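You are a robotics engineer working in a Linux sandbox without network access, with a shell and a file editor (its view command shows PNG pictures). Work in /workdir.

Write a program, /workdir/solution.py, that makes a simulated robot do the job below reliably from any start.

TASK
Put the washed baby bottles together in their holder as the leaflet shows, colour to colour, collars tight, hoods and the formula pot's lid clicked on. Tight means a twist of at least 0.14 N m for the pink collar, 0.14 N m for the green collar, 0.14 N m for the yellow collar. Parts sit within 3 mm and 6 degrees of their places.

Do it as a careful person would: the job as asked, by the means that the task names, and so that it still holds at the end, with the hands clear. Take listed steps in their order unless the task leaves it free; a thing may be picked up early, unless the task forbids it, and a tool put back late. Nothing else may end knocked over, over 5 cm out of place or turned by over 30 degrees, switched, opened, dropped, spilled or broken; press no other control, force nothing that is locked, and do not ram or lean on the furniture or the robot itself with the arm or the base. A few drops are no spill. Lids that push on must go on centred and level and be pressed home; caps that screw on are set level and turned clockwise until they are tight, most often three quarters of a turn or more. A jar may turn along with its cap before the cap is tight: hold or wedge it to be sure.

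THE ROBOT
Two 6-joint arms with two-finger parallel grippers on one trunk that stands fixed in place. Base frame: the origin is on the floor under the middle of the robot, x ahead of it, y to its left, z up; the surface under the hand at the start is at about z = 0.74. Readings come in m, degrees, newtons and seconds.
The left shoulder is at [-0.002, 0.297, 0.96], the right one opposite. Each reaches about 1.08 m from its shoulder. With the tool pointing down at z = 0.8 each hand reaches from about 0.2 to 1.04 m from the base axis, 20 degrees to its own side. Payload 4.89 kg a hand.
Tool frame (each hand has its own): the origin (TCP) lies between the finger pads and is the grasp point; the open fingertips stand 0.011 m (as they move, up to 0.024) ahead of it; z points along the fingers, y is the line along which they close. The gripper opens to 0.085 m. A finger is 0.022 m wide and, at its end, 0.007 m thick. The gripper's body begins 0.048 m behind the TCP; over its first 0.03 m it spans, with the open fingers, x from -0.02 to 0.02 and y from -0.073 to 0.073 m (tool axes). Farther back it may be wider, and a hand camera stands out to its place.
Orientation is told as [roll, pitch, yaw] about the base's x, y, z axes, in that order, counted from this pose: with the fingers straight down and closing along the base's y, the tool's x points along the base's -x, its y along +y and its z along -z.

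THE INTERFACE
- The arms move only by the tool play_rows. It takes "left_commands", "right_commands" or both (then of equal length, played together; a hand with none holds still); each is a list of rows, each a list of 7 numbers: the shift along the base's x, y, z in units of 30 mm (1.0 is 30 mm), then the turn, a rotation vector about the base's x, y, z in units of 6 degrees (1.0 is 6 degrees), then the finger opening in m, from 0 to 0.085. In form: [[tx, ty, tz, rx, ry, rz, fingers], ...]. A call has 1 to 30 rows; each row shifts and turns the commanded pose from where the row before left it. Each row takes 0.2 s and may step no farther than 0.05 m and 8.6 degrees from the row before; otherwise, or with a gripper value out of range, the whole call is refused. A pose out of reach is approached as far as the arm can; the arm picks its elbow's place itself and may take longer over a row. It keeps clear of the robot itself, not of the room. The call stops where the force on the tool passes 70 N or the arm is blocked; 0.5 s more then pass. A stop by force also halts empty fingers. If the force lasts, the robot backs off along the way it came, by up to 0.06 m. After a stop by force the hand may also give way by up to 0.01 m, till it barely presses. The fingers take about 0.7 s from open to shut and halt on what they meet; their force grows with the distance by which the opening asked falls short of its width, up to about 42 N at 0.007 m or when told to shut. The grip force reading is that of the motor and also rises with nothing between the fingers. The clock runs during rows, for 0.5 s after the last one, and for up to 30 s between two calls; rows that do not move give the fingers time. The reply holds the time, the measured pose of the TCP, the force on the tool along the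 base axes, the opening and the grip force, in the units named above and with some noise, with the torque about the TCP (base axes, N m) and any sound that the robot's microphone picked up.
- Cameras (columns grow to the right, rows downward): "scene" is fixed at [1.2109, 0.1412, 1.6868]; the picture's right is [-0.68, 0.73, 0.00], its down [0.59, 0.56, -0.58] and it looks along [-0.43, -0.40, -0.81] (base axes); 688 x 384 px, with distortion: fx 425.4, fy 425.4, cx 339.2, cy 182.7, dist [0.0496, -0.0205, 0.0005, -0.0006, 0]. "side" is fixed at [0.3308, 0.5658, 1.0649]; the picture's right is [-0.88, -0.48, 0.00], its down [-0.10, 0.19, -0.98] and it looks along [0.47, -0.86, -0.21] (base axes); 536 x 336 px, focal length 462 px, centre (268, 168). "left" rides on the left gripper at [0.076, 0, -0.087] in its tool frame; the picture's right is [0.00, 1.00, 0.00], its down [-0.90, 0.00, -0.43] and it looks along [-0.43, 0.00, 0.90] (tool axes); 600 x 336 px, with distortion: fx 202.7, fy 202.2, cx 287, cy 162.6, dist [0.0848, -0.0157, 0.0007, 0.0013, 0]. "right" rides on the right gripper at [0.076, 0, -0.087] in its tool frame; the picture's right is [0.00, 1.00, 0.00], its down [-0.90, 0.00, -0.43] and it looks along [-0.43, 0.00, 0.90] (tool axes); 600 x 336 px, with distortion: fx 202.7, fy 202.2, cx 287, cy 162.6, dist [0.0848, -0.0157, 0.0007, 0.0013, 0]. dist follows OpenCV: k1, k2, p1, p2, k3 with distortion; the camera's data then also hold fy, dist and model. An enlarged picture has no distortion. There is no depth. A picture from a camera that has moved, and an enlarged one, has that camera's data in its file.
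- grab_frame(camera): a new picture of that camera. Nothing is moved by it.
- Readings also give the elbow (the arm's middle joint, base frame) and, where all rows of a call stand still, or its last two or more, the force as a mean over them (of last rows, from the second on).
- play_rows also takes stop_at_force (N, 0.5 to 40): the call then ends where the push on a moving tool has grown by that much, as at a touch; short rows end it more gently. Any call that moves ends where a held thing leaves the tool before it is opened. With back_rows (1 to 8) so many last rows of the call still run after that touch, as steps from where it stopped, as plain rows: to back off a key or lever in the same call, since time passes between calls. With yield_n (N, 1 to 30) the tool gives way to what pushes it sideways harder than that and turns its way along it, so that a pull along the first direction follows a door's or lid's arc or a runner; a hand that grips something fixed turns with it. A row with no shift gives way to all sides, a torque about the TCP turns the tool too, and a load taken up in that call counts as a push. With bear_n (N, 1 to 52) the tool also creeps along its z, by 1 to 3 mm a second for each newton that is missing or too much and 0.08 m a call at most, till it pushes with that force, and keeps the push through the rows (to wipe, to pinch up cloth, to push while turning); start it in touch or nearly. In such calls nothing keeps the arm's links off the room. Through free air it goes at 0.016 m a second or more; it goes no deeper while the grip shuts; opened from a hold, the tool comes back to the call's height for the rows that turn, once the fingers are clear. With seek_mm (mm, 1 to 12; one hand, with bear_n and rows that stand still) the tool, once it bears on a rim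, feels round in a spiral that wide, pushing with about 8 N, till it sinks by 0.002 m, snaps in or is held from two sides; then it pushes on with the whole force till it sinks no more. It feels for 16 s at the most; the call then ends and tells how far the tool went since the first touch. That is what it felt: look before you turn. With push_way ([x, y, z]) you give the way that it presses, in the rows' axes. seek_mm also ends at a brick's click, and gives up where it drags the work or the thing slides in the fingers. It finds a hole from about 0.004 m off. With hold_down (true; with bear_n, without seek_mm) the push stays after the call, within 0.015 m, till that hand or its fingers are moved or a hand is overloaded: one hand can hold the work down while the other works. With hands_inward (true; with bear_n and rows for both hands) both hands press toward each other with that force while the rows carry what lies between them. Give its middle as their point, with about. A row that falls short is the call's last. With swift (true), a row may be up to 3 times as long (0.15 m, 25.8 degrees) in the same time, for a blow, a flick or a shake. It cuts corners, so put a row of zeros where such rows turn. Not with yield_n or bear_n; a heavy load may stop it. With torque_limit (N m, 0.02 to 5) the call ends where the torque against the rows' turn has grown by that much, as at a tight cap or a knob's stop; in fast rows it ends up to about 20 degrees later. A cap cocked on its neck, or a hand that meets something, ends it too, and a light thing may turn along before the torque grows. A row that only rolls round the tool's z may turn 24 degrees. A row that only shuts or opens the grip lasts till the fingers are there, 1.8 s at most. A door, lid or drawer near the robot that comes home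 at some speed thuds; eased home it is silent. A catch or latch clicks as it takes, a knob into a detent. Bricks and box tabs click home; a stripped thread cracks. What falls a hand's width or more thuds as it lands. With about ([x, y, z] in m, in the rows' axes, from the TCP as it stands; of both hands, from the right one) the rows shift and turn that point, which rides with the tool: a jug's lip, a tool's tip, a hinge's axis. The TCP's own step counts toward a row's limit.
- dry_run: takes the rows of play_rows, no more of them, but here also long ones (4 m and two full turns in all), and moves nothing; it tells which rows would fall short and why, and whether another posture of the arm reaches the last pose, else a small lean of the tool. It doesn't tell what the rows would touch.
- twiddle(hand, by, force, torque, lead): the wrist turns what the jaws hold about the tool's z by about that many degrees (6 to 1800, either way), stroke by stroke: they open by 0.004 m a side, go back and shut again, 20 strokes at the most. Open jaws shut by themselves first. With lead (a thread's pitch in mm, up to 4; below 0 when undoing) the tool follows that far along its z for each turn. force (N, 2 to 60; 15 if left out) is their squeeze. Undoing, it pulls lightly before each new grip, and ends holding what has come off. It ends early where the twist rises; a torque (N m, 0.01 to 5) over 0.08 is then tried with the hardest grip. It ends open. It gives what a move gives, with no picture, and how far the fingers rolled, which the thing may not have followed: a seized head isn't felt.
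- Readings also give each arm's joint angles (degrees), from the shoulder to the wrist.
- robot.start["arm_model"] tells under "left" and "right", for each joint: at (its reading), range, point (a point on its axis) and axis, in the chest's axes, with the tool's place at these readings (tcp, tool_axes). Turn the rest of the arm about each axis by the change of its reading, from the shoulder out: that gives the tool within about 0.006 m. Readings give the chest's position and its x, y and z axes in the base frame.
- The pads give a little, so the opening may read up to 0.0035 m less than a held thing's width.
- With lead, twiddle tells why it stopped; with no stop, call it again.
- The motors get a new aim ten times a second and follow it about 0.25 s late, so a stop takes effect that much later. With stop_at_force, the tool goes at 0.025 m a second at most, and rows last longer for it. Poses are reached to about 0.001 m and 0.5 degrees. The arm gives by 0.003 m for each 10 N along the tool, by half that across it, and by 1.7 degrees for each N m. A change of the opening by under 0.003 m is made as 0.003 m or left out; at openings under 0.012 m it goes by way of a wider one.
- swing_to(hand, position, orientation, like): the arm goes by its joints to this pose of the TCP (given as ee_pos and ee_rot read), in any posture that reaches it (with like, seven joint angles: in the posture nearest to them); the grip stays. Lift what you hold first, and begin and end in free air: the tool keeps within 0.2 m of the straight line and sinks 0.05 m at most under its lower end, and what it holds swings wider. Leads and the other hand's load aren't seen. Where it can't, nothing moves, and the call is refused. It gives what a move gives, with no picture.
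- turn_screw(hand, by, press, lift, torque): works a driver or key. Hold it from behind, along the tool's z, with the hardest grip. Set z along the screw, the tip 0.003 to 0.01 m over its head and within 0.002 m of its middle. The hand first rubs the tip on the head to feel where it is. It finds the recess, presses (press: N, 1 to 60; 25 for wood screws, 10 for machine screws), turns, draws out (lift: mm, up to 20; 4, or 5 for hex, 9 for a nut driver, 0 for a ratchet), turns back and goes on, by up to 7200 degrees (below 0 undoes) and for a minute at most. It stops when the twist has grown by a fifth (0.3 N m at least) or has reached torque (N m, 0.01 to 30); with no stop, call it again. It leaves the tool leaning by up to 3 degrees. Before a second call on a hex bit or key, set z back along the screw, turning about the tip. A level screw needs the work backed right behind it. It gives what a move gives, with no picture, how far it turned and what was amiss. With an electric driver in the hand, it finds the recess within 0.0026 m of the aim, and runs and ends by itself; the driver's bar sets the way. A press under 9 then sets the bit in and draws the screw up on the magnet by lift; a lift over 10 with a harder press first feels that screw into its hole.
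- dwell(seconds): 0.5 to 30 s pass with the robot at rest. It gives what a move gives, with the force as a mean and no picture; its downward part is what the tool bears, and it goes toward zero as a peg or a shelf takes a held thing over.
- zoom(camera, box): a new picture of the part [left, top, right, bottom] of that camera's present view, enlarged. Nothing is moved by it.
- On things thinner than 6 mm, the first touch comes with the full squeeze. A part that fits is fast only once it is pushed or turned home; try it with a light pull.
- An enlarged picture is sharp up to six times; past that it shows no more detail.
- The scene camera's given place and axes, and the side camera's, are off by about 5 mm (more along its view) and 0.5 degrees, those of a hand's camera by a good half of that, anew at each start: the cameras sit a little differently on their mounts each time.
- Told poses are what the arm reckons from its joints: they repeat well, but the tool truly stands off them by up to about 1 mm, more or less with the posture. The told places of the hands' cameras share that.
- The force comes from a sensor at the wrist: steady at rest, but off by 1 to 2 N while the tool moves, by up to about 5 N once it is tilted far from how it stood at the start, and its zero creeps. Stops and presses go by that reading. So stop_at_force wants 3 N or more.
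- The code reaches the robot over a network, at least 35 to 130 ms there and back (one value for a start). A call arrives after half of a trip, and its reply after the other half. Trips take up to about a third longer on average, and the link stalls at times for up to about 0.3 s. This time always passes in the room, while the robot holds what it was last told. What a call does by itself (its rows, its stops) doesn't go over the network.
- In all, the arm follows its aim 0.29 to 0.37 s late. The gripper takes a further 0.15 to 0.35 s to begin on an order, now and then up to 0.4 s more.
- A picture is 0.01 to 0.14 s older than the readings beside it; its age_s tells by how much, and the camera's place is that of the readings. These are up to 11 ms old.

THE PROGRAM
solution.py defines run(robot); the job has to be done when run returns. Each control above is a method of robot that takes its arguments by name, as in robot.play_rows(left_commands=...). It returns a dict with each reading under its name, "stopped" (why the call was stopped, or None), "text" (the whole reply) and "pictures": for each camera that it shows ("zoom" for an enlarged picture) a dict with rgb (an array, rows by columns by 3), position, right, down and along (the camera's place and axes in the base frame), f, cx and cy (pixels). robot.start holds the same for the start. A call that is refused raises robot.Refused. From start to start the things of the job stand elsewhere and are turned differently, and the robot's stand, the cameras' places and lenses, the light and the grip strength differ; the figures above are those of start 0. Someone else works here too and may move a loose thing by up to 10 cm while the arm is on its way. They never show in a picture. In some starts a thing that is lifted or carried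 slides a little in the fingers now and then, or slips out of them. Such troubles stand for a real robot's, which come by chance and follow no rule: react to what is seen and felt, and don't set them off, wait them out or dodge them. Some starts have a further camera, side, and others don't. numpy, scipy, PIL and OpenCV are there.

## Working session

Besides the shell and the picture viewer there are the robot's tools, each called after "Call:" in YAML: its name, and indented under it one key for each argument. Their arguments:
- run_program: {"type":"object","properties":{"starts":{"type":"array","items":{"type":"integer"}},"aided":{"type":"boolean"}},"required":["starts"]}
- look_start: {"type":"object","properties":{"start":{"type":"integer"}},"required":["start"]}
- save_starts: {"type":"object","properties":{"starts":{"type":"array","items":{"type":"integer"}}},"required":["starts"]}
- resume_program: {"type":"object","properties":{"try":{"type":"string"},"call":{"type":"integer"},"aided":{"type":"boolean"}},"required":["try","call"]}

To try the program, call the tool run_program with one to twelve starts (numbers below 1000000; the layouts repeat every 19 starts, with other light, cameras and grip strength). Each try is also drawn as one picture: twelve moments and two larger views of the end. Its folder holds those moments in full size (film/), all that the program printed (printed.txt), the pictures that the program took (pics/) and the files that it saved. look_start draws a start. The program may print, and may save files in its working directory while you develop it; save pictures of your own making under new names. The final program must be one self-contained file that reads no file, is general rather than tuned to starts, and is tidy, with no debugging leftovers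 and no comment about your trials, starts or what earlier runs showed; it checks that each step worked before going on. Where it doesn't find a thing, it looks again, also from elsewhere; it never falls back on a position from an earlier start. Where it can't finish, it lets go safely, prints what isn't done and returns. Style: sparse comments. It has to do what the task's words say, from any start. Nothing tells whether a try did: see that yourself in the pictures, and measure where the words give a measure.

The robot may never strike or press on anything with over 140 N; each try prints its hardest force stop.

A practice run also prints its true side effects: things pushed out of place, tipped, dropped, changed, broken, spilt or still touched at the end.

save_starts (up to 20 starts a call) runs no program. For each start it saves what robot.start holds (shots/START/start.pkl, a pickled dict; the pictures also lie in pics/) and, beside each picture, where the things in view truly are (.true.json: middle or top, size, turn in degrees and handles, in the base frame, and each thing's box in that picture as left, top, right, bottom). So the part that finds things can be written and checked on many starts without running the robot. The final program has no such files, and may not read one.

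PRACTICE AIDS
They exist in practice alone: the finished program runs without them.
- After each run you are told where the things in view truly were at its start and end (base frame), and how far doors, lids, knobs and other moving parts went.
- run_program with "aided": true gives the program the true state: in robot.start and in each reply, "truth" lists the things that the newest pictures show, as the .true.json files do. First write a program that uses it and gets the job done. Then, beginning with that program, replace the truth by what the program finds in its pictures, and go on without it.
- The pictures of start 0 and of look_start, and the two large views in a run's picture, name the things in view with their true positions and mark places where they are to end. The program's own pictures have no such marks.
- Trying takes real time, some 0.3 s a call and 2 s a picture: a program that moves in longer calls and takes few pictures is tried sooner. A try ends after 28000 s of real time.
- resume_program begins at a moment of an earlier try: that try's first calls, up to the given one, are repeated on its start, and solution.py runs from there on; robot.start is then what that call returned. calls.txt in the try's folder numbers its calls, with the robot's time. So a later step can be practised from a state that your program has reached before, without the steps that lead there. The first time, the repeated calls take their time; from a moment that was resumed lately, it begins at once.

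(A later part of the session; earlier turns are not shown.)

```bash
cd /workdir && cat src/a.py src/b.py
```

```text
"""Puts the baby bottles and the formula pot together in their holder."""
from collections import Counter, namedtuple
from copy import copy
from itertools import chain, islice, product

import cv2
import numpy as np
from scipy.ndimage import map_coordinates
from scipy.spatial.transform import Rotation

TABLE = 0.74
UP = np.array([0.0, 0.0, 1.0])

# Outlines of the parts: (radius, height) from the foot up.
PROFILES = {
    'bottle': [(0.0225, 0), (0.025, 0.0025), (0.025, 0.084), (0.0235, 0.089), (0.0172, 0.097), (0.0172, 0.11)],
    'tube': [(0.003, 0), (0.004, 0.002), (0.004, 0.066), (0.0135, 0.078), (0.0135, 0.08), (0.017, 0.08),
             (0.017, 0.083), (0.0108, 0.083), (0.0108, 0.092), (0.0098, 0.093)],
    'teat': [(0.0165, 0), (0.0165, 0.003), (0.013, 0.003), (0.013, 0.011), (0.0118, 0.017), (0.009, 0.0215),
             (0.0055, 0.026), (0.005, 0.029), (0.0056, 0.033), (0.0036, 0.038)],
    'collar': [(0.023, 0), (0.023, 0.012), (0.0208, 0.012), (0.0208, 0.019), (0.02, 0.02)],
    'hood': [(0.0235, 0), (0.0235, 0.037), (0.0222, 0.042), (0.018, 0.046)],
    'pot': [(0.023, 0), (0.025, 0.002), (0.025, 0.062)],
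    'lid': [(0.027, 0), (0.027, 0.012), (0.026, 0.013)],
    'ring': [(0.0313, 0), (0.0313, 0.0001)],
}
# How far down a part the fingers reach, and its width there.
BITES = {'bottle': (0.054, 0.05), 'tube': (0.072, 0.033), 'teat': (0.005, 0.026), 'collar': (0.003, 0.048),
         'hood': (0.014, 0.048), 'pot': (0.035, 0.05), 'lid': (0.002, 0.054)}
# Height of each part's foot over the table once it is fitted.
SEATS = {'bottle': 0.006, 'tube': 0.036, 'teat': 0.119, 'collar': 0.105, 'hood': 0.117, 'pot': 0.006, 'lid': 0.06}
CARRIERS = {'teat': 'tube', 'collar': 'teat', 'hood': 'collar'}
WELLS = {'pink': 0.12, 'green': 0.04, 'yellow': -0.04, 'purple': -0.12}
# How far from upright, in degrees, a part lies on its side, and how far it may lean and still fall upright.
LYING = {'tube': 80.5, 'teat': 110}
RIGHTING = {'bottle': 12, 'teat': 30, 'collar': 35, 'hood': 25, 'pot': 25, 'lid': 35}
HOLDER = np.array([0.086, 0.33, 0.0323])
RACK, RACK_HOLES = np.array([0.045, 0.169, 0.045]), (-0.062, 0, 0.062)
OWN_COLOURS = {'tube': 'blue', 'teat': 'amber'}
STEPS = [(kind, well) for kind in ('bottle', 'tube', 'teat', 'collar', 'hood')
         for well in ('pink', 'green', 'yellow')] + [('pot', 'purple'), ('lid', 'purple')]

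# The workplace, counted from the holder's middle: boxes as x0, x1, y0, y1, height.
WALLS = [(-1.5, 0.6, -0.7, -0.425, 2), (0.38, 0.6, -0.7, 1.5, 2)]
TAP_BOARD = (-0.125, -0.025, 0.385, 0.53, 0.015)
CLUTTER = [TAP_BOARD, (-0.102, -0.048, 0.423, 0.477, 0.1),
           (-0.087, -0.057, 0.45, 0.6, 0.085), (0.018, 0.068, 0.39, 0.44, 0.025), (0.015, 0.075, 0.47, 0.67, 0.05),
           (0.105, 0.135, 0.42, 0.55, 0.02), (-0.16, -0.12, 0.555, 0.595, 0.06), (-0.4, -0.1, 0.63, 0.9, 0.04)]
LEAFLETS = [(-0.21, 0.21), (0.328, 0.747)]
LEAFLET_FEET, LEAFLET_LEAN, LEAFLET_LENGTH = np.arange(0.15, 0.19, 0.002), np.radians(30), 0.31
TABLE_EDGES = np.array([[-0.4, -0.42], [0.37, 0.56]])


class Trouble(Exception):
    """A step did not go as it should."""


# ---------------------------------------------------------------- geometry

def rot(axis, angle):
    angle = np.asarray(angle, float)
    i, j = (axis + 1) % 3, (axis + 2) % 3
    R = np.zeros(angle.shape + (3, 3))
    R[..., axis, axis] = 1
    R[..., i, i] = R[..., j, j] = np.cos(angle)
    R[..., j, i], R[..., i, j] = np.sin(angle), -np.sin(angle)
    return R


def turn(vector):
    return Rotation.from_rotvec(vector).as_matrix()


def rotvec(R):
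    return Rotation.from_matrix(R).as_rotvec()


def pose(point, R=np.eye(3)):
    point = np.asarray(point, float)
    T = np.zeros(np.broadcast_shapes(point.shape[:-1], R.shape[:-2]) + (4, 4))
    T[..., :3, :3], T[..., :3, 3], T[..., 3, 3] = R, point, 1
    return T


def shifted(T, shift):
    return pose(T[..., :3, 3] + shift, T[..., :3, :3])


def backed(T, distance):
    return shifted(T, -distance * T[..., :3, 2])


def turned(T, R, centre):
    return pose(centre + R @ (T[:3, 3] - centre), R @ T[:3, :3])


def apply(T, points):
    return points @ np.swapaxes(T[..., :3, :3], -1, -2) + T[..., None, :3, 3]


def between(A, B):
    return B[:3, 3] - A[:3, 3], rotvec(B[:3, :3] @ A[:3, :3].T)


def norm(v):
    return np.linalg.norm(v, axis=-1)


def box(frame, x0, x1, y0, y1, height):
    return frame @ pose([(x0 + x1) / 2, (y0 + y1) / 2, 0]), np.array([(x1 - x0) / 2, (y1 - y0) / 2, height])


def gap(points, solids):
    """Distance to the nearest solid. A solid is a pose and half sizes: three for a box, two for a cylinder."""
    nearest = np.ones(points.shape[:-1])
    for T, half in solids:
        d = (points - T[:3, 3]) @ T[:3, :3]
        over = [np.abs(d[..., k]) for k in range(3)] if len(half) == 3 else \
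            [np.hypot(d[..., 0], d[..., 1]), np.abs(d[..., 2])]
        over = [o - h for o, h in zip(over, half)]
        outside = np.sqrt(sum(np.maximum(o, 0) ** 2 for o in over))
        nearest = np.minimum(nearest, outside + np.minimum(np.max(over, 0), 0))
    return nearest


class Part:
    """A round part. Its frame has its origin at the foot, z along the axis and y level."""

    def __init__(self, kind, colour, foot, axis=UP, hidden=0.0):
        self.kind, self.colour, self.sort, self.hidden = kind, colour, (kind, colour), hidden
        self.certainty = 0.0
        self.radius, self.length = np.max(PROFILES[kind], axis=0)
        self.move(foot, axis)

    def move(self, foot, axis):
        self.foot, self.axis = np.array(foot, float), np.array(axis, float)
        self.heading = np.arctan2(axis[1], axis[0])
        self.tilt = np.arctan2(np.hypot(axis[0], axis[1]), axis[2])
        self.frame = pose(foot, rot(2, self.heading) @ rot(1, self.tilt))
        self.middle = self.at(self.length / 2)

    def at(self, height):
        return self.foot + self.axis * height

    def copy(self, shift=0.0):
        return Part(self.kind, self.colour, self.foot + shift, self.axis, self.hidden)

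    def flipped(self):
        return Part(self.kind, self.colour, self.at(self.length), -self.axis)

    def carried(self, T):
        return Part(self.kind, self.colour, T[:3, :3] @ self.foot + T[:3, 3], T[:3, :3] @ self.axis, self.hidden)

    def profile(self):
        """The outline of what shows; the hidden length at the foot is left out."""
        profile = np.array(PROFILES[self.kind], float)
        first = (np.interp(self.hidden, profile[:, 1], profile[:, 0]), self.hidden)
        return np.array([first] + [p for p in profile if p[1] > self.hidden])

    def solids(self):
        spans = {'tube': [(0.004, 0, 0.07), (0.017, 0.07, 0.093)], 'teat': [(0.0165, 0, 0.02), (0.007, 0.02, 0.038)]}
        return [(shifted(self.frame, self.axis * (low + high) / 2), np.array([radius, (high - low) / 2]))
                for radius, low, high in spans.get(self.kind, [(self.radius, 0, self.length)])]

    def spheres(self):
        if self.kind == 'tube':
            return np.array([(0, 0, z, 0.006) for z in np.arange(0.004, 0.07, 0.01)] + [(0, 0, 0.082, 0.017)])
        r = min(0.012, self.length / 2)
        return np.array([((self.radius - r) * np.cos(a), (self.radius - r) * np.sin(a), z, r + 0.001)
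                         for z in np.linspace(r, self.length - r, int(self.length / 0.02) + 1)
                         for a in np.arange(8) * np.pi / 4])


def resting(kind, colour, spot, tilt=0, heading=0.0):
    """A part that rests on the table with its middle over the spot, its axis tilted by so many degrees."""
    part = Part(kind, colour, np.zeros(3), rot(2, heading) @ rot(1, np.radians(tilt)) @ UP)
    lowest = (np.array(PROFILES[kind]) @ [-np.sin(part.tilt), np.cos(part.tilt)]).min()
    return part.copy(np.append(spot[:2] - part.middle[:2], TABLE - lowest))


# ---------------------------------------------------------------- the arms

MIRROR = {'right': np.array([1.0, 1, 1]), 'left': np.array([1.0, -1, 1])}
SHOULDER = np.array([0.06, -0.42, 0.96])
TRUNK = [(pose([0, 0, 0]), np.array([0.2, 0.6, 0.81])), (pose([-0.1, 0, 1.3]), np.array([0.05, 0.5]))]
UPPER_ARM, FOREARM, WRIST_1, WRIST_2, WRIST_3 = 0.425, 0.392, 0.134, 0.1, 0.242
JOINT_RANGE = np.radians([[-100, -60, 8, -50, 20, -168], [100, 106, 156, 262, 160, 168]])
FLANGE = np.array([[-1.0, 0, 0], [0, 0, 1], [0, 1, 0]])
CAMERA = np.array([0.076, 0, -0.087])


def tool_axes(yaw, slant=0.0):
    """Fingers down, slanted towards the heading yaw, with the camera on the other side."""
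    return rot(2, yaw) @ rot(1, -np.asarray(slant, float)) @ np.diag([-1.0, 1, -1])


def forward(hand, q):
    """The tool's pose, and spheres (centres, radii) round the arm's links."""
    m = MIRROR[hand]
    R1 = rot(2, q[..., 0])
    R2 = R1 @ rot(1, q[..., 1])
    R3 = R2 @ rot(1, q[..., 2])
    R4 = R3 @ rot(1, -q[..., 3])
    R = R4 @ rot(0, -q[..., 4]) @ rot(1, q[..., 5]) @ FLANGE
    inward, fore = R1[..., 1], R3[..., 2]
    elbow = SHOULDER + UPPER_ARM * R2[..., 2]
    first = elbow + FOREARM * fore
    second = first + WRIST_1 * inward
    third = second + WRIST_2 * R4[..., 0]
    links = [(elbow + 0.03 * inward, 0.07), (elbow + 0.15 * inward, 0.075), (first - 0.012 * inward, 0.053),
             (first + 0.06 * inward, 0.048), (second - 0.015 * R4[..., 0], 0.055), (third, 0.05),
             (third - 0.02 * R[..., 2], 0.053)] + [(first - d * fore, 0.052) for d in (0.06, 0.13, 0.2, 0.28)]
    T = pose((third + WRIST_3 * R[..., 2]) * m, m[:, None] * R * m)
    return T, np.stack([c * m for c, _ in links], -2), np.array([r for _, r in links])


def inverse(hand, T):
    """Joint angles with the elbow up; NaN where the pose is out of reach."""
    m = MIRROR[hand]
    R = m[:, None] * T[..., :3, :3] * m
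    wrist = T[..., :3, 3] * m - WRIST_3 * R[..., 2] - SHOULDER
    out = np.hypot(wrist[..., 0], wrist[..., 1])
    with np.errstate(invalid='ignore'):
        q1 = np.arctan2(wrist[..., 1], wrist[..., 0]) - np.arcsin(WRIST_1 / out)
        R = rot(2, -q1) @ R
        q5 = np.arccos(np.clip(R[..., 1, 2], -1, 1))
        pitch = np.arctan2(-R[..., 0, 2], -R[..., 2, 2])
        r = np.sqrt(out ** 2 - WRIST_1 ** 2) - WRIST_2 * np.cos(pitch)
        z = wrist[..., 2] + WRIST_2 * np.sin(pitch)
        q3 = np.arccos((r * r + z * z - UPPER_ARM ** 2 - FOREARM ** 2) / (2 * UPPER_ARM * FOREARM))
        q2 = np.arctan2(r, z) - np.arctan2(FOREARM * np.sin(q3), UPPER_ARM + FOREARM * np.cos(q3))
        roll = rot(0, q5) @ rot(1, -pitch) @ R @ FLANGE.T
        q = np.stack([q1, q2, q3, q2 + q3 - pitch, q5, np.arctan2(roll[..., 0, 2], roll[..., 0, 0])], -1)
        return np.where(((q >= JOINT_RANGE[0]) & (q <= JOINT_RANGE[1])).all(-1, keepdims=True), q, np.nan)


def fingertip(opening):
    """How far the fingertips stand ahead of the TCP."""
    return np.sqrt(0.0575 ** 2 - (opening / 2 - 0.0055) ** 2) - 0.033


def gripper_spheres(opening):
    """Spheres (x, y, z, radius) round the gripper in the tool frame; those of the pads come first."""
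    y, tip = opening / 2, fingertip(opening)
    finger = [(0.006, y + 0.0035, tip - 0.005, 0.0055), (0.006, y + 0.004, tip - 0.015, 0.0065),
              (0.006, y + 0.007, tip - 0.028, 0.009), (0.008, y + 0.012, tip - 0.042, 0.012),
              (0.006, y + 0.022, tip - 0.052, 0.012), (0.005, y / 2 + 0.041, tip - 0.068, 0.013),
              (0.005, y / 5 + 0.051, tip - 0.091, 0.014)]
    body = [(0, 0.018, -0.069, 0.022), (0, -0.018, -0.069, 0.022), (0, 0, -0.112, 0.04), (0, 0, -0.145, 0.043),
            (0, 0, -0.19, 0.046), (0.081, 0, -0.092, 0.021), (0.052, 0, -0.105, 0.018), (-0.04, 0, -0.097, 0.023)]
    return np.array([(i * a, j * b, z, r) for a, b, z, r in finger for i in (1, -1) for j in (1, -1)] + body)


# ---------------------------------------------------------------- seeing

CHROMA = np.array([[0.866, -0.866, 0], [0.5, 0.5, -1]], np.float32)
# Hue, its spread and the least saturation, once the table is taken as white.
COLOURS = {'pink': (1, 36, 0.14), 'amber': (66, 22, 0.27), 'yellow': (80, 15, 0.27), 'green': (171, 42, 0.14),
           'blue': (242, 20, 0.25), 'purple': (286, 22, 0.2)}
# Collars are deeper in colour than this, the other parts of their colour paler.
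DEEP = {'pink': 0.335, 'green': 0.35, 'yellow': 0.515, 'amber': 0.52}
# The hue that parts amber from yellow.
AMBER_LIMIT = 70.5
# Radii between which the closed end of a part is flat.
FACES = {'collar': (0.0152, 0.019), 'lid': (0.004, 0.0235), 'pot': (0.008, 0.0228)}


class View:
    def __init__(self, picture, mount=np.eye(4), white=None):
        rgb = np.asarray(picture['rgb'], np.float32)
        self.size = np.array(rgb.shape[1::-1])
        u, _, v = np.linalg.svd(np.array([picture['right'], picture['down'], picture['along']], float).T)
        self.told = pose(picture['position'], u @ v)
        self.focal = np.array([picture['f'], picture.get('fy', picture['f'])], float)
        self.centre = np.array([picture['cx'], picture['cy']], float)
        self.lens = np.array(picture.get('dist', np.zeros(5)), float)
        self.open = np.ones(rgb.shape[:2], np.uint8)
        self.remount(mount)
        self.white = self.table_colour(rgb) if white is None else white
        self.image = rgb / self.white.astype(np.float32)
        self.chroma = self.image @ CHROMA.T

    def table_colour(self, rgb):
        x, y = np.meshgrid(np.arange(0.45, 0.8, 0.006), np.arange(-0.55, 0.2, 0.006))
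        points = np.c_[x.ravel(), y.ravel(), np.full(x.size, TABLE)]
        pixels = np.stack([self.sample(rgb[..., k], points) for k in range(3)], -1)
        pixels = pixels[pixels.min(1) > 0] if pixels.any() else rgb.reshape(-1, 3) + 1
        pixels = pixels[pixels.mean(1) >= 0.6 * np.percentile(pixels.mean(1), 80)]
        white = np.median(pixels, 0)
        for _ in range(3):
            off = norm((pixels / white) @ CHROMA.T)
            white = np.median(pixels[off <= np.percentile(off, 70)], 0)
        return white

    def remount(self, mount):
        T = self.told @ mount
        self.eye, self.axes = T[:3, 3], T[:3, :3]

    def project(self, points):
        c = (points - self.eye) @ self.axes
        x, y = (np.clip(c[..., k] / np.maximum(c[..., 2], 1e-3), -2.2, 2.2) for k in (0, 1))
        k1, k2, p1, p2 = self.lens[:4]
        r = np.minimum(x * x + y * y, 3.2)
        radial = 1 + k1 * r + k2 * r * r
        return np.stack([x * radial + 2 * p1 * x * y + p2 * (r + 2 * x * x),
                         y * radial + p1 * (r + 2 * y * y) + 2 * p2 * x * y], -1) * self.focal + self.centre

    def onto(self, pixel, height):
        flat = cv2.undistortPoints(((pixel - self.centre) / self.focal).reshape(1, 1, 2), np.eye(3), self.lens)
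        ray = self.axes @ np.append(flat.ravel(), 1)
        return self.eye + ray * (height - self.eye[2]) / min(ray[2], -1e-3)

    def sample(self, image, points):
        uv = self.project(points)
        return map_coordinates(image, [uv[..., 1], uv[..., 0]], order=1, cval=0)

    def pixel(self, point):
        return norm(point - self.eye) / self.focal[0]
< truncated lines 319-396 >
..., axis=(0, 1)).max() > 400:
        return 0.0, 0.0, part
    stride = max(1, int(np.ptp(circles, axis=(0, 1)).min() / 18), search // 8)
    circles, search, cell = circles / stride, -(-search // stride), stride * view.pixel(part.middle)
    band = int(max(2, 0.005 / cell))
    low, high = circles.min((0, 1)).astype(int) - band - 1, circles.max((0, 1)).astype(int) + band + 2
    inner = paint(circles - low, high - low).astype(np.float32)
    outer = cv2.dilate(inner, cv2.getStructuringElement(cv2.MORPH_ELLIPSE, (2 * band + 1,) * 2)) - inner
    if part.kind in ('collar', 'bottle'):
        bore = circles[-1 if (view.eye - part.middle) @ part.axis > 0 else 0] - low
        cv2.fillConvexPoly(inner, np.round(bore.mean(0) + 0.75 * (bore - bore.mean(0))).astype(np.int32), 0)
    known = window(view.unexplained, low - search, high + search, stride)
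    colour = window(view.masks[part.colour], low - search, high + search, stride) * known
    filled, seen, spilt, around = (cv2.matchTemplate(image, template, cv2.TM_CCORR)
                                   for template in (inner, outer) for image in (colour, known))
    share = np.abs(seen) / max(inner.sum(), 1)
    score = filled / (seen + 1) - spilt / (around + 1)
    row, column = np.unravel_index(np.argmax(score * np.sqrt(share)), score.shape)
    shift, best = np.array([column, row]) - search, float(score[row, column])
    inside = inner * colour[row:row + inner.shape[0], column:column + inner.shape[1]] > 0
    if part.colour in DEEP and inside.any():
        depth, hue = (np.median(window(image, low + shift, high + shift, stride)[inside])
                      for image in (view.saturation, view.hue))
        best -= np.clip(5 * (depth - DEEP[part.colour]) * (-1 if part.kind == 'collar' else 1), 0, 0.3)
        best -= np.clip(0.08 * (hue - AMBER_LIMIT) * {'amber': 1, 'yellow': -1}.get(part.colour, 0), 0, 0.4)
    moved = view.onto(view.project(part.middle) + shift * stride, part.middle[2])
    return best, float(share[row, column]), part.copy(moved - part.middle)


def outline(view, part):
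    """Points on the part's outer silhouette, with their outward normals."""
    eye = (view.eye - part.foot) @ part.frame[:3, :3]
    profile = np.r_[[[0, part.hidden]], part.profile(), [[0, part.length]]]
    step = np.diff(profile, axis=0)
    normal = np.c_[step[:, 1], -step[:, 0]] / norm(step)[:, None]
    bearing = np.arctan2(eye[1], eye[0])
    facing = (profile[:-1, 0] * normal[:, 0] - normal[:, 1] * (eye[2] - profile[:-1, 1])) / \
        (normal[:, 0] * norm(eye[:2]) + 1e-12)
    half = np.arccos(np.clip(facing, -1, 1))
    points, normals = [], []
    for k, (r, z) in enumerate(profile[:-1]):
        if abs(facing[k]) < 1:
            n = int(norm(step[k]) / 0.0015) + 1
            side = profile[k] + np.outer((np.arange(n) + 0.5) / n, step[k])
            for a in (bearing - half[k], bearing + half[k]):
                spread = np.array([[np.cos(a), np.sin(a), 0], [0, 0, 1]])
                points.append(side @ spread)
                normals.append(np.tile(normal[k] @ spread, (n, 1)))
        if k > (part.hidden > 0) and step[k - 1, 0] * step[k, 1] > step[k - 1, 1] * step[k, 0]:
            a = np.linspace(-np.pi, np.pi, int(r * 4000), endpoint=False)
            a = a[(np.abs(a) < half[k]) != (np.abs(a) < half[k - 1])] + bearing
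            radial = np.c_[np.cos(a), np.sin(a), 0 * a]
            rim = r * radial + z * UP
            across = np.cross(np.cross(UP, radial), rim - eye)
            out, up = normal[k] + normal[k - 1]
            across *= np.sign((across * (out * radial + up * UP)).sum(1))[:, None]
            points.append(rim)
            normals.append(across / (norm(across)[:, None] + 1e-12))
    points, normals = apply(part.frame, np.concatenate(points)), np.concatenate(normals) @ part.frame[:3, :3].T
    free = (1 - paint(project_circles(view, part), view.size)) * view.open
    beside = view.sample(free, points + max(0.0012, 1.8 * view.pixel(part.middle)) * normals) > 0
    return points[beside], normals[beside]


def edges(view, part, reach):
    """Outline points, their normals, how far out the colour really ends there, and how many were tried."""
    points, normals = outline(view, part)
    step, flank = max(0.6 * view.pixel(part.middle), 0.0002), 3
    n = int(reach / step) + flank + 2
    t = np.arange(-n, n + 1) * step
    lines = points[:, None] + normals[:, None] * t[:, None]
    along, across = (view.sample(image, lines) for image in view.tint(part.colour))
    along = np.maximum(along, 0)
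    drop = (along[:, :-2] - along[:, 2:])[:, flank - 1:len(t) - flank - 1]
    first = np.argmax(drop * np.exp(-0.5 * (t[flank:-flank] / reach) ** 2), 1)
    row = np.arange(len(points))
    ramp = along[row[:, None], first[:, None] + np.arange(2 * flank + 1)]
    inside, outside = ramp[:, :1], ramp[:, -1:]
    level = np.clip((ramp - outside) / np.maximum(inside - outside, 1e-3), 0.25, 0.75) * 2 - 0.5
    offsets = t[first] + (level.sum(1) - 0.5) * step
    good = (inside[:, 0] > 0.1) & (outside[:, 0] < 0.45 * inside[:, 0])
    good &= np.abs(across[row, first]) < 0.6 * inside[:, 0]
    good &= view.sample(view.open, lines[row, first + 2 * flank]) > 0
    return points[good], normals[good], offsets[good], len(points)


def robust_step(J, offsets, scale, so_far, sigma):
    """Least squares that shrugs off strays and keeps the summed steps within about sigma."""
    J, x = J * sigma / scale, np.zeros(len(sigma))
    for _ in range(8):
        weight = 1 / (1 + (J @ x - offsets / scale) ** 2)
        x = np.linalg.solve((J.T * weight) @ J + np.eye(len(x)), (J.T * weight) @ offsets / scale - so_far / sigma)
    return x * sigma


def fit(views, part, sigma, axes=np.eye(3), pivot=0.0, reaches=(0.006, 0.004, 0.002, 0.0012)):
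    """Lays the part's outline on its edges, by shifts and turns along axes. Gives it and the share that fits."""
    part, sigma, total = part.copy(), np.append(np.maximum(sigma, 1e-6), 5e-5), np.zeros(7)
    for reach in reaches:
        found = [edges(view, part, reach) for view in views]
        points, normals, offsets = (np.concatenate([f[k] for f in found]) for k in range(3))
        if len(points) < 12:
            return part, 0.0
        centre = part.at(pivot)
        J = np.c_[normals @ axes, np.cross(points - centre, normals) @ axes, np.ones(len(points))]
        x = robust_step(J, offsets, reach / 4, total, sigma)
        total[:6] += x[:6]
        axis = turn(axes @ x[3:6]) @ part.axis
        part.move(centre + axes @ x[:3] - pivot * axis, axis)
    near = max(0.0006, 0.5 * views[0].pixel(part.middle))
    return part, (np.abs(J @ x - offsets) < near).sum() / sum(f[3] for f in found)


def stances(part):
    """A standing cap or cup looks much the same either way up."""
    return [part, part.flipped()] if abs(part.axis[2]) > 0.9 and part.kind in ('hood', *FACES) else [part]


def thickest(part):
    return 0.0815 if part.kind == 'tube' else part.length / 2


def perched(part):
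    """Whether the part is raised or tilted by something that it rests on."""
    tilt = min([0, 180, LYING.get(part.kind, 90)] + [95] * (part.kind == 'tube'), key=lambda t: abs(t - np.degrees(part.tilt)))
    return abs(tilt - np.degrees(part.tilt)) > 8 or part.middle[2] > resting(part.kind, '', part.middle, tilt).middle[2] + 0.004


def fit_resting(views, part):
    pivot, reaches = thickest(part), (0.008, 0.005, 0.003, 0.002, 0.0012)
    if abs(part.axis[2]) < 0.9:
        if not perched(part):
            part = resting(part.kind, part.colour, part.middle, np.degrees(part.tilt), part.heading)
        return fit(views, part, [0.01, 0.01, 0.0005, 0, 0, 0.3], rot(2, part.heading), pivot, reaches)
    fits = [fit(views, way, [0.01, 0.01, 0, 0, 0, 0], pivot=pivot, reaches=reaches) for way in stances(part)]
    best, share = fits[-1] if fits[-1][1] > fits[0][1] + 0.15 else fits[0]
    return part.copy(best.middle - part.middle), share


AXES = np.array([rot(2, heading) @ rot(1, tilt) @ UP for tilt in np.radians(np.arange(0, 181, 15))
                 for heading in np.linspace(0, 2 * np.pi, int(23 * np.sin(tilt)) + 1, endpoint=False)])


def coverage(view, parts, spot, points):
    """For each part, shifted from the spot to each point: the area of its colour covered, less the area missed."""
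    stride = max(1, int(0.003 / view.pixel(spot)))
    signed = view.masks[parts[0].colour] * np.float32(2) - view.open
    shifts = np.round((view.project(points) - view.project(spot)) / stride).astype(int)
    least, most, areas = shifts.min(0), shifts.max(0), []
    for part in parts:
        circles = project_circles(view, part) / stride
        low, high = circles.min((0, 1)).astype(int) - 1, circles.max((0, 1)).astype(int) + 2
        template = paint(circles - low, high - low).astype(np.float32)
        covered = cv2.matchTemplate(window(signed, low + least, high + most, stride), template, cv2.TM_CCORR)
        areas.append(covered[tuple((shifts - least).T[::-1])])
    return np.array(areas) * (stride * view.pixel(spot)) ** 2


def fit_freely(views, kind, colour, spot):
    """The poses near the spot, at any height and tilt, that suit the views best, each with the share that fits."""
    pivot = thickest(Part(kind, colour, spot))
    parts = [Part(kind, colour, spot - pivot * axis, axis) for axis in AXES]
    points = spot + 0.005 * np.mgrid[-6:7, -6:7, -8:9].reshape(3, -1).T
    areas = sum(coverage(view, parts, spot, points) for view in views)
    merit = areas.max(1)
    for _ in range(6):
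        k = np.argmax(merit)
        merit[AXES @ AXES[k] > 0.9] = -1
        yield fit(views, parts[k].copy(points[np.argmax(areas[k])] - spot), [0.01] * 3 + [0.2] * 3, pivot=pivot,
                  reaches=(0.008, 0.006, 0.004, 0.003, 0.002, 0.0012))


def steepness(eye, part):
    return (eye - part.middle)[2] / norm(eye - part.middle)


def hollow(view, part):
    """Whether the end that a standing part turns up is its open one, which is unevenly lit."""
    a = np.arange(48) * np.pi / 24
    circles = np.linspace(*FACES[part.kind], 20)[:, None, None] * np.stack([np.cos(a), np.sin(a), 0 * a], -1)
    light = np.median(view.sample(view.image.max(-1), part.middle + UP * part.length / 2 + circles), 1)
    return light.min() < 0.75 * light.max()


def vent_hole(views, tube):
    """Where the dark hole in the top of an upright vent tube is; None if it does not show."""
    disc = np.mgrid[-0.006:0.006:25j, -0.006:0.006:25j, 0:0:1j].reshape(3, -1).T
    disc = tube.at(tube.length) + disc[norm(disc) < 0.006]
    light = [view.sample(view.image.max(-1), disc) for view in views if view.sample(view.open, disc).all()]
    dark = sum(np.maximum(0.65 - layer / np.percentile(layer, 60), 0) for layer in light)
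    return dark @ disc / dark.sum() if np.sum(dark) > 2 else None


def rings(holder):
    return [Part('ring', colour, apply(holder, np.array([[0, y, HOLDER[2]]]))[0]) for colour, y in WELLS.items()]


CELL = 0.0025
GRID = np.stack(np.meshgrid(np.arange(0.3, 1.15, CELL), np.arange(-0.75, 0.5, CELL), [TABLE], indexing='ij'), -1)[:, :, 0]
RADII = np.hypot(*np.mgrid[-17:18, -17:18]) * CELL


def contrast(layer, on, beside):
    return cv2.filter2D(layer, -1, (on / on.sum() - beside / beside.sum()).astype(np.float32))


def best_row(maps, places, widest):
    """The pose at which marks at these places along y show best in their maps, and how well (0 to 1)."""
    best = (None, -1.0)
    for yaw in np.radians(np.arange(-widest, widest + 1, 1.5)):
        score = np.mean([np.roll(layer, (round(d * np.sin(yaw) / CELL), round(-d * np.cos(yaw) / CELL)), (0, 1))
                         for layer, d in zip(maps, places)], 0)
        i = np.unravel_index(np.argmax(score), score.shape)
        if score[i] > best[1]:
            best = (pose(GRID[i], rot(2, yaw)), score[i])
    return best


def spot_holder(views):
    on, beside = np.abs(RADII - 0.029) < 0.003, np.abs(np.abs(RADII - 0.029) - 0.009) < 0.003
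    maps = []
    for colour in WELLS:
        tints = (view.tint(colour) for view in views)
        layers = [view.sample(np.clip((along - np.abs(across)) / 0.12, 0, 1), GRID + UP * HOLDER[2])
                  for view, (along, across) in zip(views, tints)]
        maps.append(np.max([contrast(layer, on, beside) for layer in layers], 0))
    return best_row(maps, WELLS.values(), 40)


def spot_rack(views):
    """Finds the tube rack by its three dark holes."""
    total, count = 0, 1
    for view in views:
        grey, seen = (view.sample(image, GRID + UP * RACK[2]) for image in (view.image.max(-1), view.open))
        seen = cv2.erode(seen, np.ones((11, 11)))
        spot = contrast(np.clip(1 - grey / 0.6, 0, 1), RADII < 0.003, np.abs(RADII - 0.01) < 0.003)
        total, count = total + seen * spot, count + seen
    return best_row([total / count] * 3, RACK_HOLES, 90)


def spot_leaflet(views, room, y0, y1):
    """How far behind the holder a leaflet stands: where the views agree best on its print."""
    y, up = np.meshgrid(np.arange(y0 + 0.02, y1 - 0.02, 0.004), np.arange(0.03, 0.28, 0.004))
    face = np.c_[up.ravel() * np.sin(LEAFLET_LEAN), y.ravel(), up.ravel() * np.cos(LEAFLET_LEAN)]
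    points = apply(room, face + LEAFLET_FEET[:, None, None] * [1, 0, 0])
    prints = []
    for view in views:
        fine, coarse = (cv2.GaussianBlur(view.image[..., 1], (0, 0), blur) for blur in (1, 6))
        prints.append(view.sample(np.clip(fine - coarse, -0.1, 0.1) * cv2.erode(view.open, np.ones((15, 15))), points))
    return LEAFLET_FEET[np.argmax((np.sum(prints, 0) ** 2 - np.sum(np.square(prints), 0)).sum(1))]


def fit_holder(views, holder, mount, find_holder=True, find_mount=False):
    """The holder's pose and the camera's mount from the holder's rings, and the share of the rings that fits."""
    sigma = np.r_[np.array([0.02, 0.02, 0.1]) * find_holder, np.repeat([0.003, 0.005], 3) * find_mount, 0.0003] + 1e-7
    total = np.zeros(10)
    for reach in (0.008, 0.006, 0.004, 0.002, 0.0015, 0.0012):
        J, offsets, tried = [], [], 1
        for view in views:
            for ring in rings(holder):
                points, normals, offset, count = edges(view, ring, reach)
                J.append(np.c_[normals[:, :2], np.cross(points - holder[:3, 3], normals)[:, 2], -normals @ view.axes,
                               -np.cross(points - view.eye, normals) @ view.axes, np.ones(len(points))])
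                offsets.append(offset)
                tried += count
        J, offsets = np.concatenate(J), np.concatenate(offsets)
        if len(J) < 30:
            return holder, mount, 0.0
        x = robust_step(J, offsets, reach / 4, total, sigma)
        total[:9] += x[:9]
        holder = pose(holder[:3, 3] + [x[0], x[1], 0], rot(2, x[2]) @ holder[:3, :3])
        mount = mount @ pose(x[3:6], turn(x[6:9]))
        for view in views:
            view.remount(mount)
    return holder, mount, (np.abs(J @ x - offsets) < 0.0007).sum() / tried
```

```bash
cd /workdir && sed -n 68,150p src/b.py
```

```text
    def cover(self, centres, radii):
        """Marks what the given spheres hide."""
        ring = np.array([[np.cos(a), np.sin(a), 0] for a in np.arange(12) * np.pi / 6]) @ self.axes.T
        for centre, radius in zip(centres, radii):
            if (centre - self.eye) @ self.axes[:, 2] > 1.5 * radius:
                cv2.fillConvexPoly(self.open, self.project(centre + radius * ring).astype(np.int32), 0)

    def without(self, parts):
        """The same view, blind where these parts are."""
        view = copy(self)
        view.open = self.open * (1 - self.silhouette(parts))
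        return view

    def silhouette(self, parts):
        mask = np.zeros_like(self.open)
        for part in parts:
            mask |= paint(project_circles(self, part), self.size)
        return cv2.dilate(mask, np.ones((5, 5)))

    def tint(self, colour):
        hue = np.radians(COLOURS[colour][0])
        return self.chroma @ np.float32([np.cos(hue), np.sin(hue)]), self.chroma @ np.float32([-np.sin(hue), np.cos(hue)])

    def segment(self):
        chroma = cv2.GaussianBlur(self.chroma, (0, 0), 0.7)
        self.hue, strength = np.degrees(np.arctan2(chroma[..., 1], chroma[..., 0])), norm(chroma)
        self.saturation = strength / (cv2.GaussianBlur(self.image.max(-1), (0, 0), 0.7) + 0.02)
        self.masks = {}
        for colour, (middle, spread, least) in COLOURS.items():
            mask = (np.abs((self.hue - middle + 180) % 360 - 180) < spread) & (self.saturation > least) & (strength > 0.06)
            self.masks[colour] = cv2.morphologyEx(mask.astype(np.uint8) * self.open, cv2.MORPH_CLOSE, np.ones((3, 3)))
        self.unexplained = self.open.copy()

    def filling(self, part):
        """The share of the part's silhouette that shows its colour."""
        self.segment()
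        inside = paint(project_circles(self, part), self.size) * self.open
        return (inside * self.masks[part.colour]).sum() / (inside.sum() + 1)

    def hide(self, T, half, colours=COLOURS):
        """Behind a block nothing can be told, except where one of the colours shows in front of it."""
        corners = apply(T, half * np.array([(x, y, z) for x in (-1, 1) for y in (-1, 0, 1) for z in (0, 1)]))
        if ((corners - self.eye) @ self.axes[:, 2]).min() > 0.02:
            block = cv2.fillConvexPoly(np.zeros_like(self.open), cv2.convexHull(self.project(corners).astype(np.int32)), 1)
            self.unexplained[block > sum(self.masks[colour] for colour in colours)] = 0

    def explain(self, parts):
        self.unexplained[self.silhouette(parts) > 0] = 0


def project_circles(view, part):
    a = np.arange(24) * np.pi / 12
    r, z = part.profile().T[:, :, None]
    return view.project(apply(part.frame, np.stack([r * np.cos(a), r * np.sin(a), z + 0 * a], -1)))


def paint(circles, size):
    mask = np.zeros(size[::-1], np.uint8)
    circles = (circles * 8).astype(np.int32)
    for a, b in zip(circles[:-1], circles[1:]):
        cv2.fillConvexPoly(mask, cv2.convexHull(np.r_[a, b]), 1, shift=3)
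    return mask


def window(image, low, high, stride):
    out = np.zeros((high - low)[::-1] * stride, np.float32)
    low, high = low * stride, high * stride
    a, b = np.maximum(low, 0), np.minimum(high, image.shape[::-1])
    if (b > a).all():
        out[a[1] - low[1]:b[1] - low[1], a[0] - low[0]:b[0] - low[0]] = image[a[1]:b[1], a[0]:b[0]]
    return np.ascontiguousarray(out[::stride, ::stride])


def match(view, part, search=2):
    """Slides the part's silhouette over its colour: the best score, the share in sight, the part moved there."""
    circles = project_circles(view, part)
    if (circles.max((0, 1)) < 0).any() or (circles.min((0, 1)) > view.size).any() or np.ptp(circles, axis=(0, 1)).max() > 400:
        return 0.0, 0.0, part
    stride = max(1, int(np.ptp(circles, axis=(0, 1)).min() / 18), search // 8)
    circles, search, cell = circles / stride, -(-search // stride), stride * view.pixel(part.middle)
    band = int(max(2, 0.005 / cell))
    low, high = circles.min((0, 1)).astype(int) - band - 1, circles.max((0, 1)).astype(int) + band + 2
```

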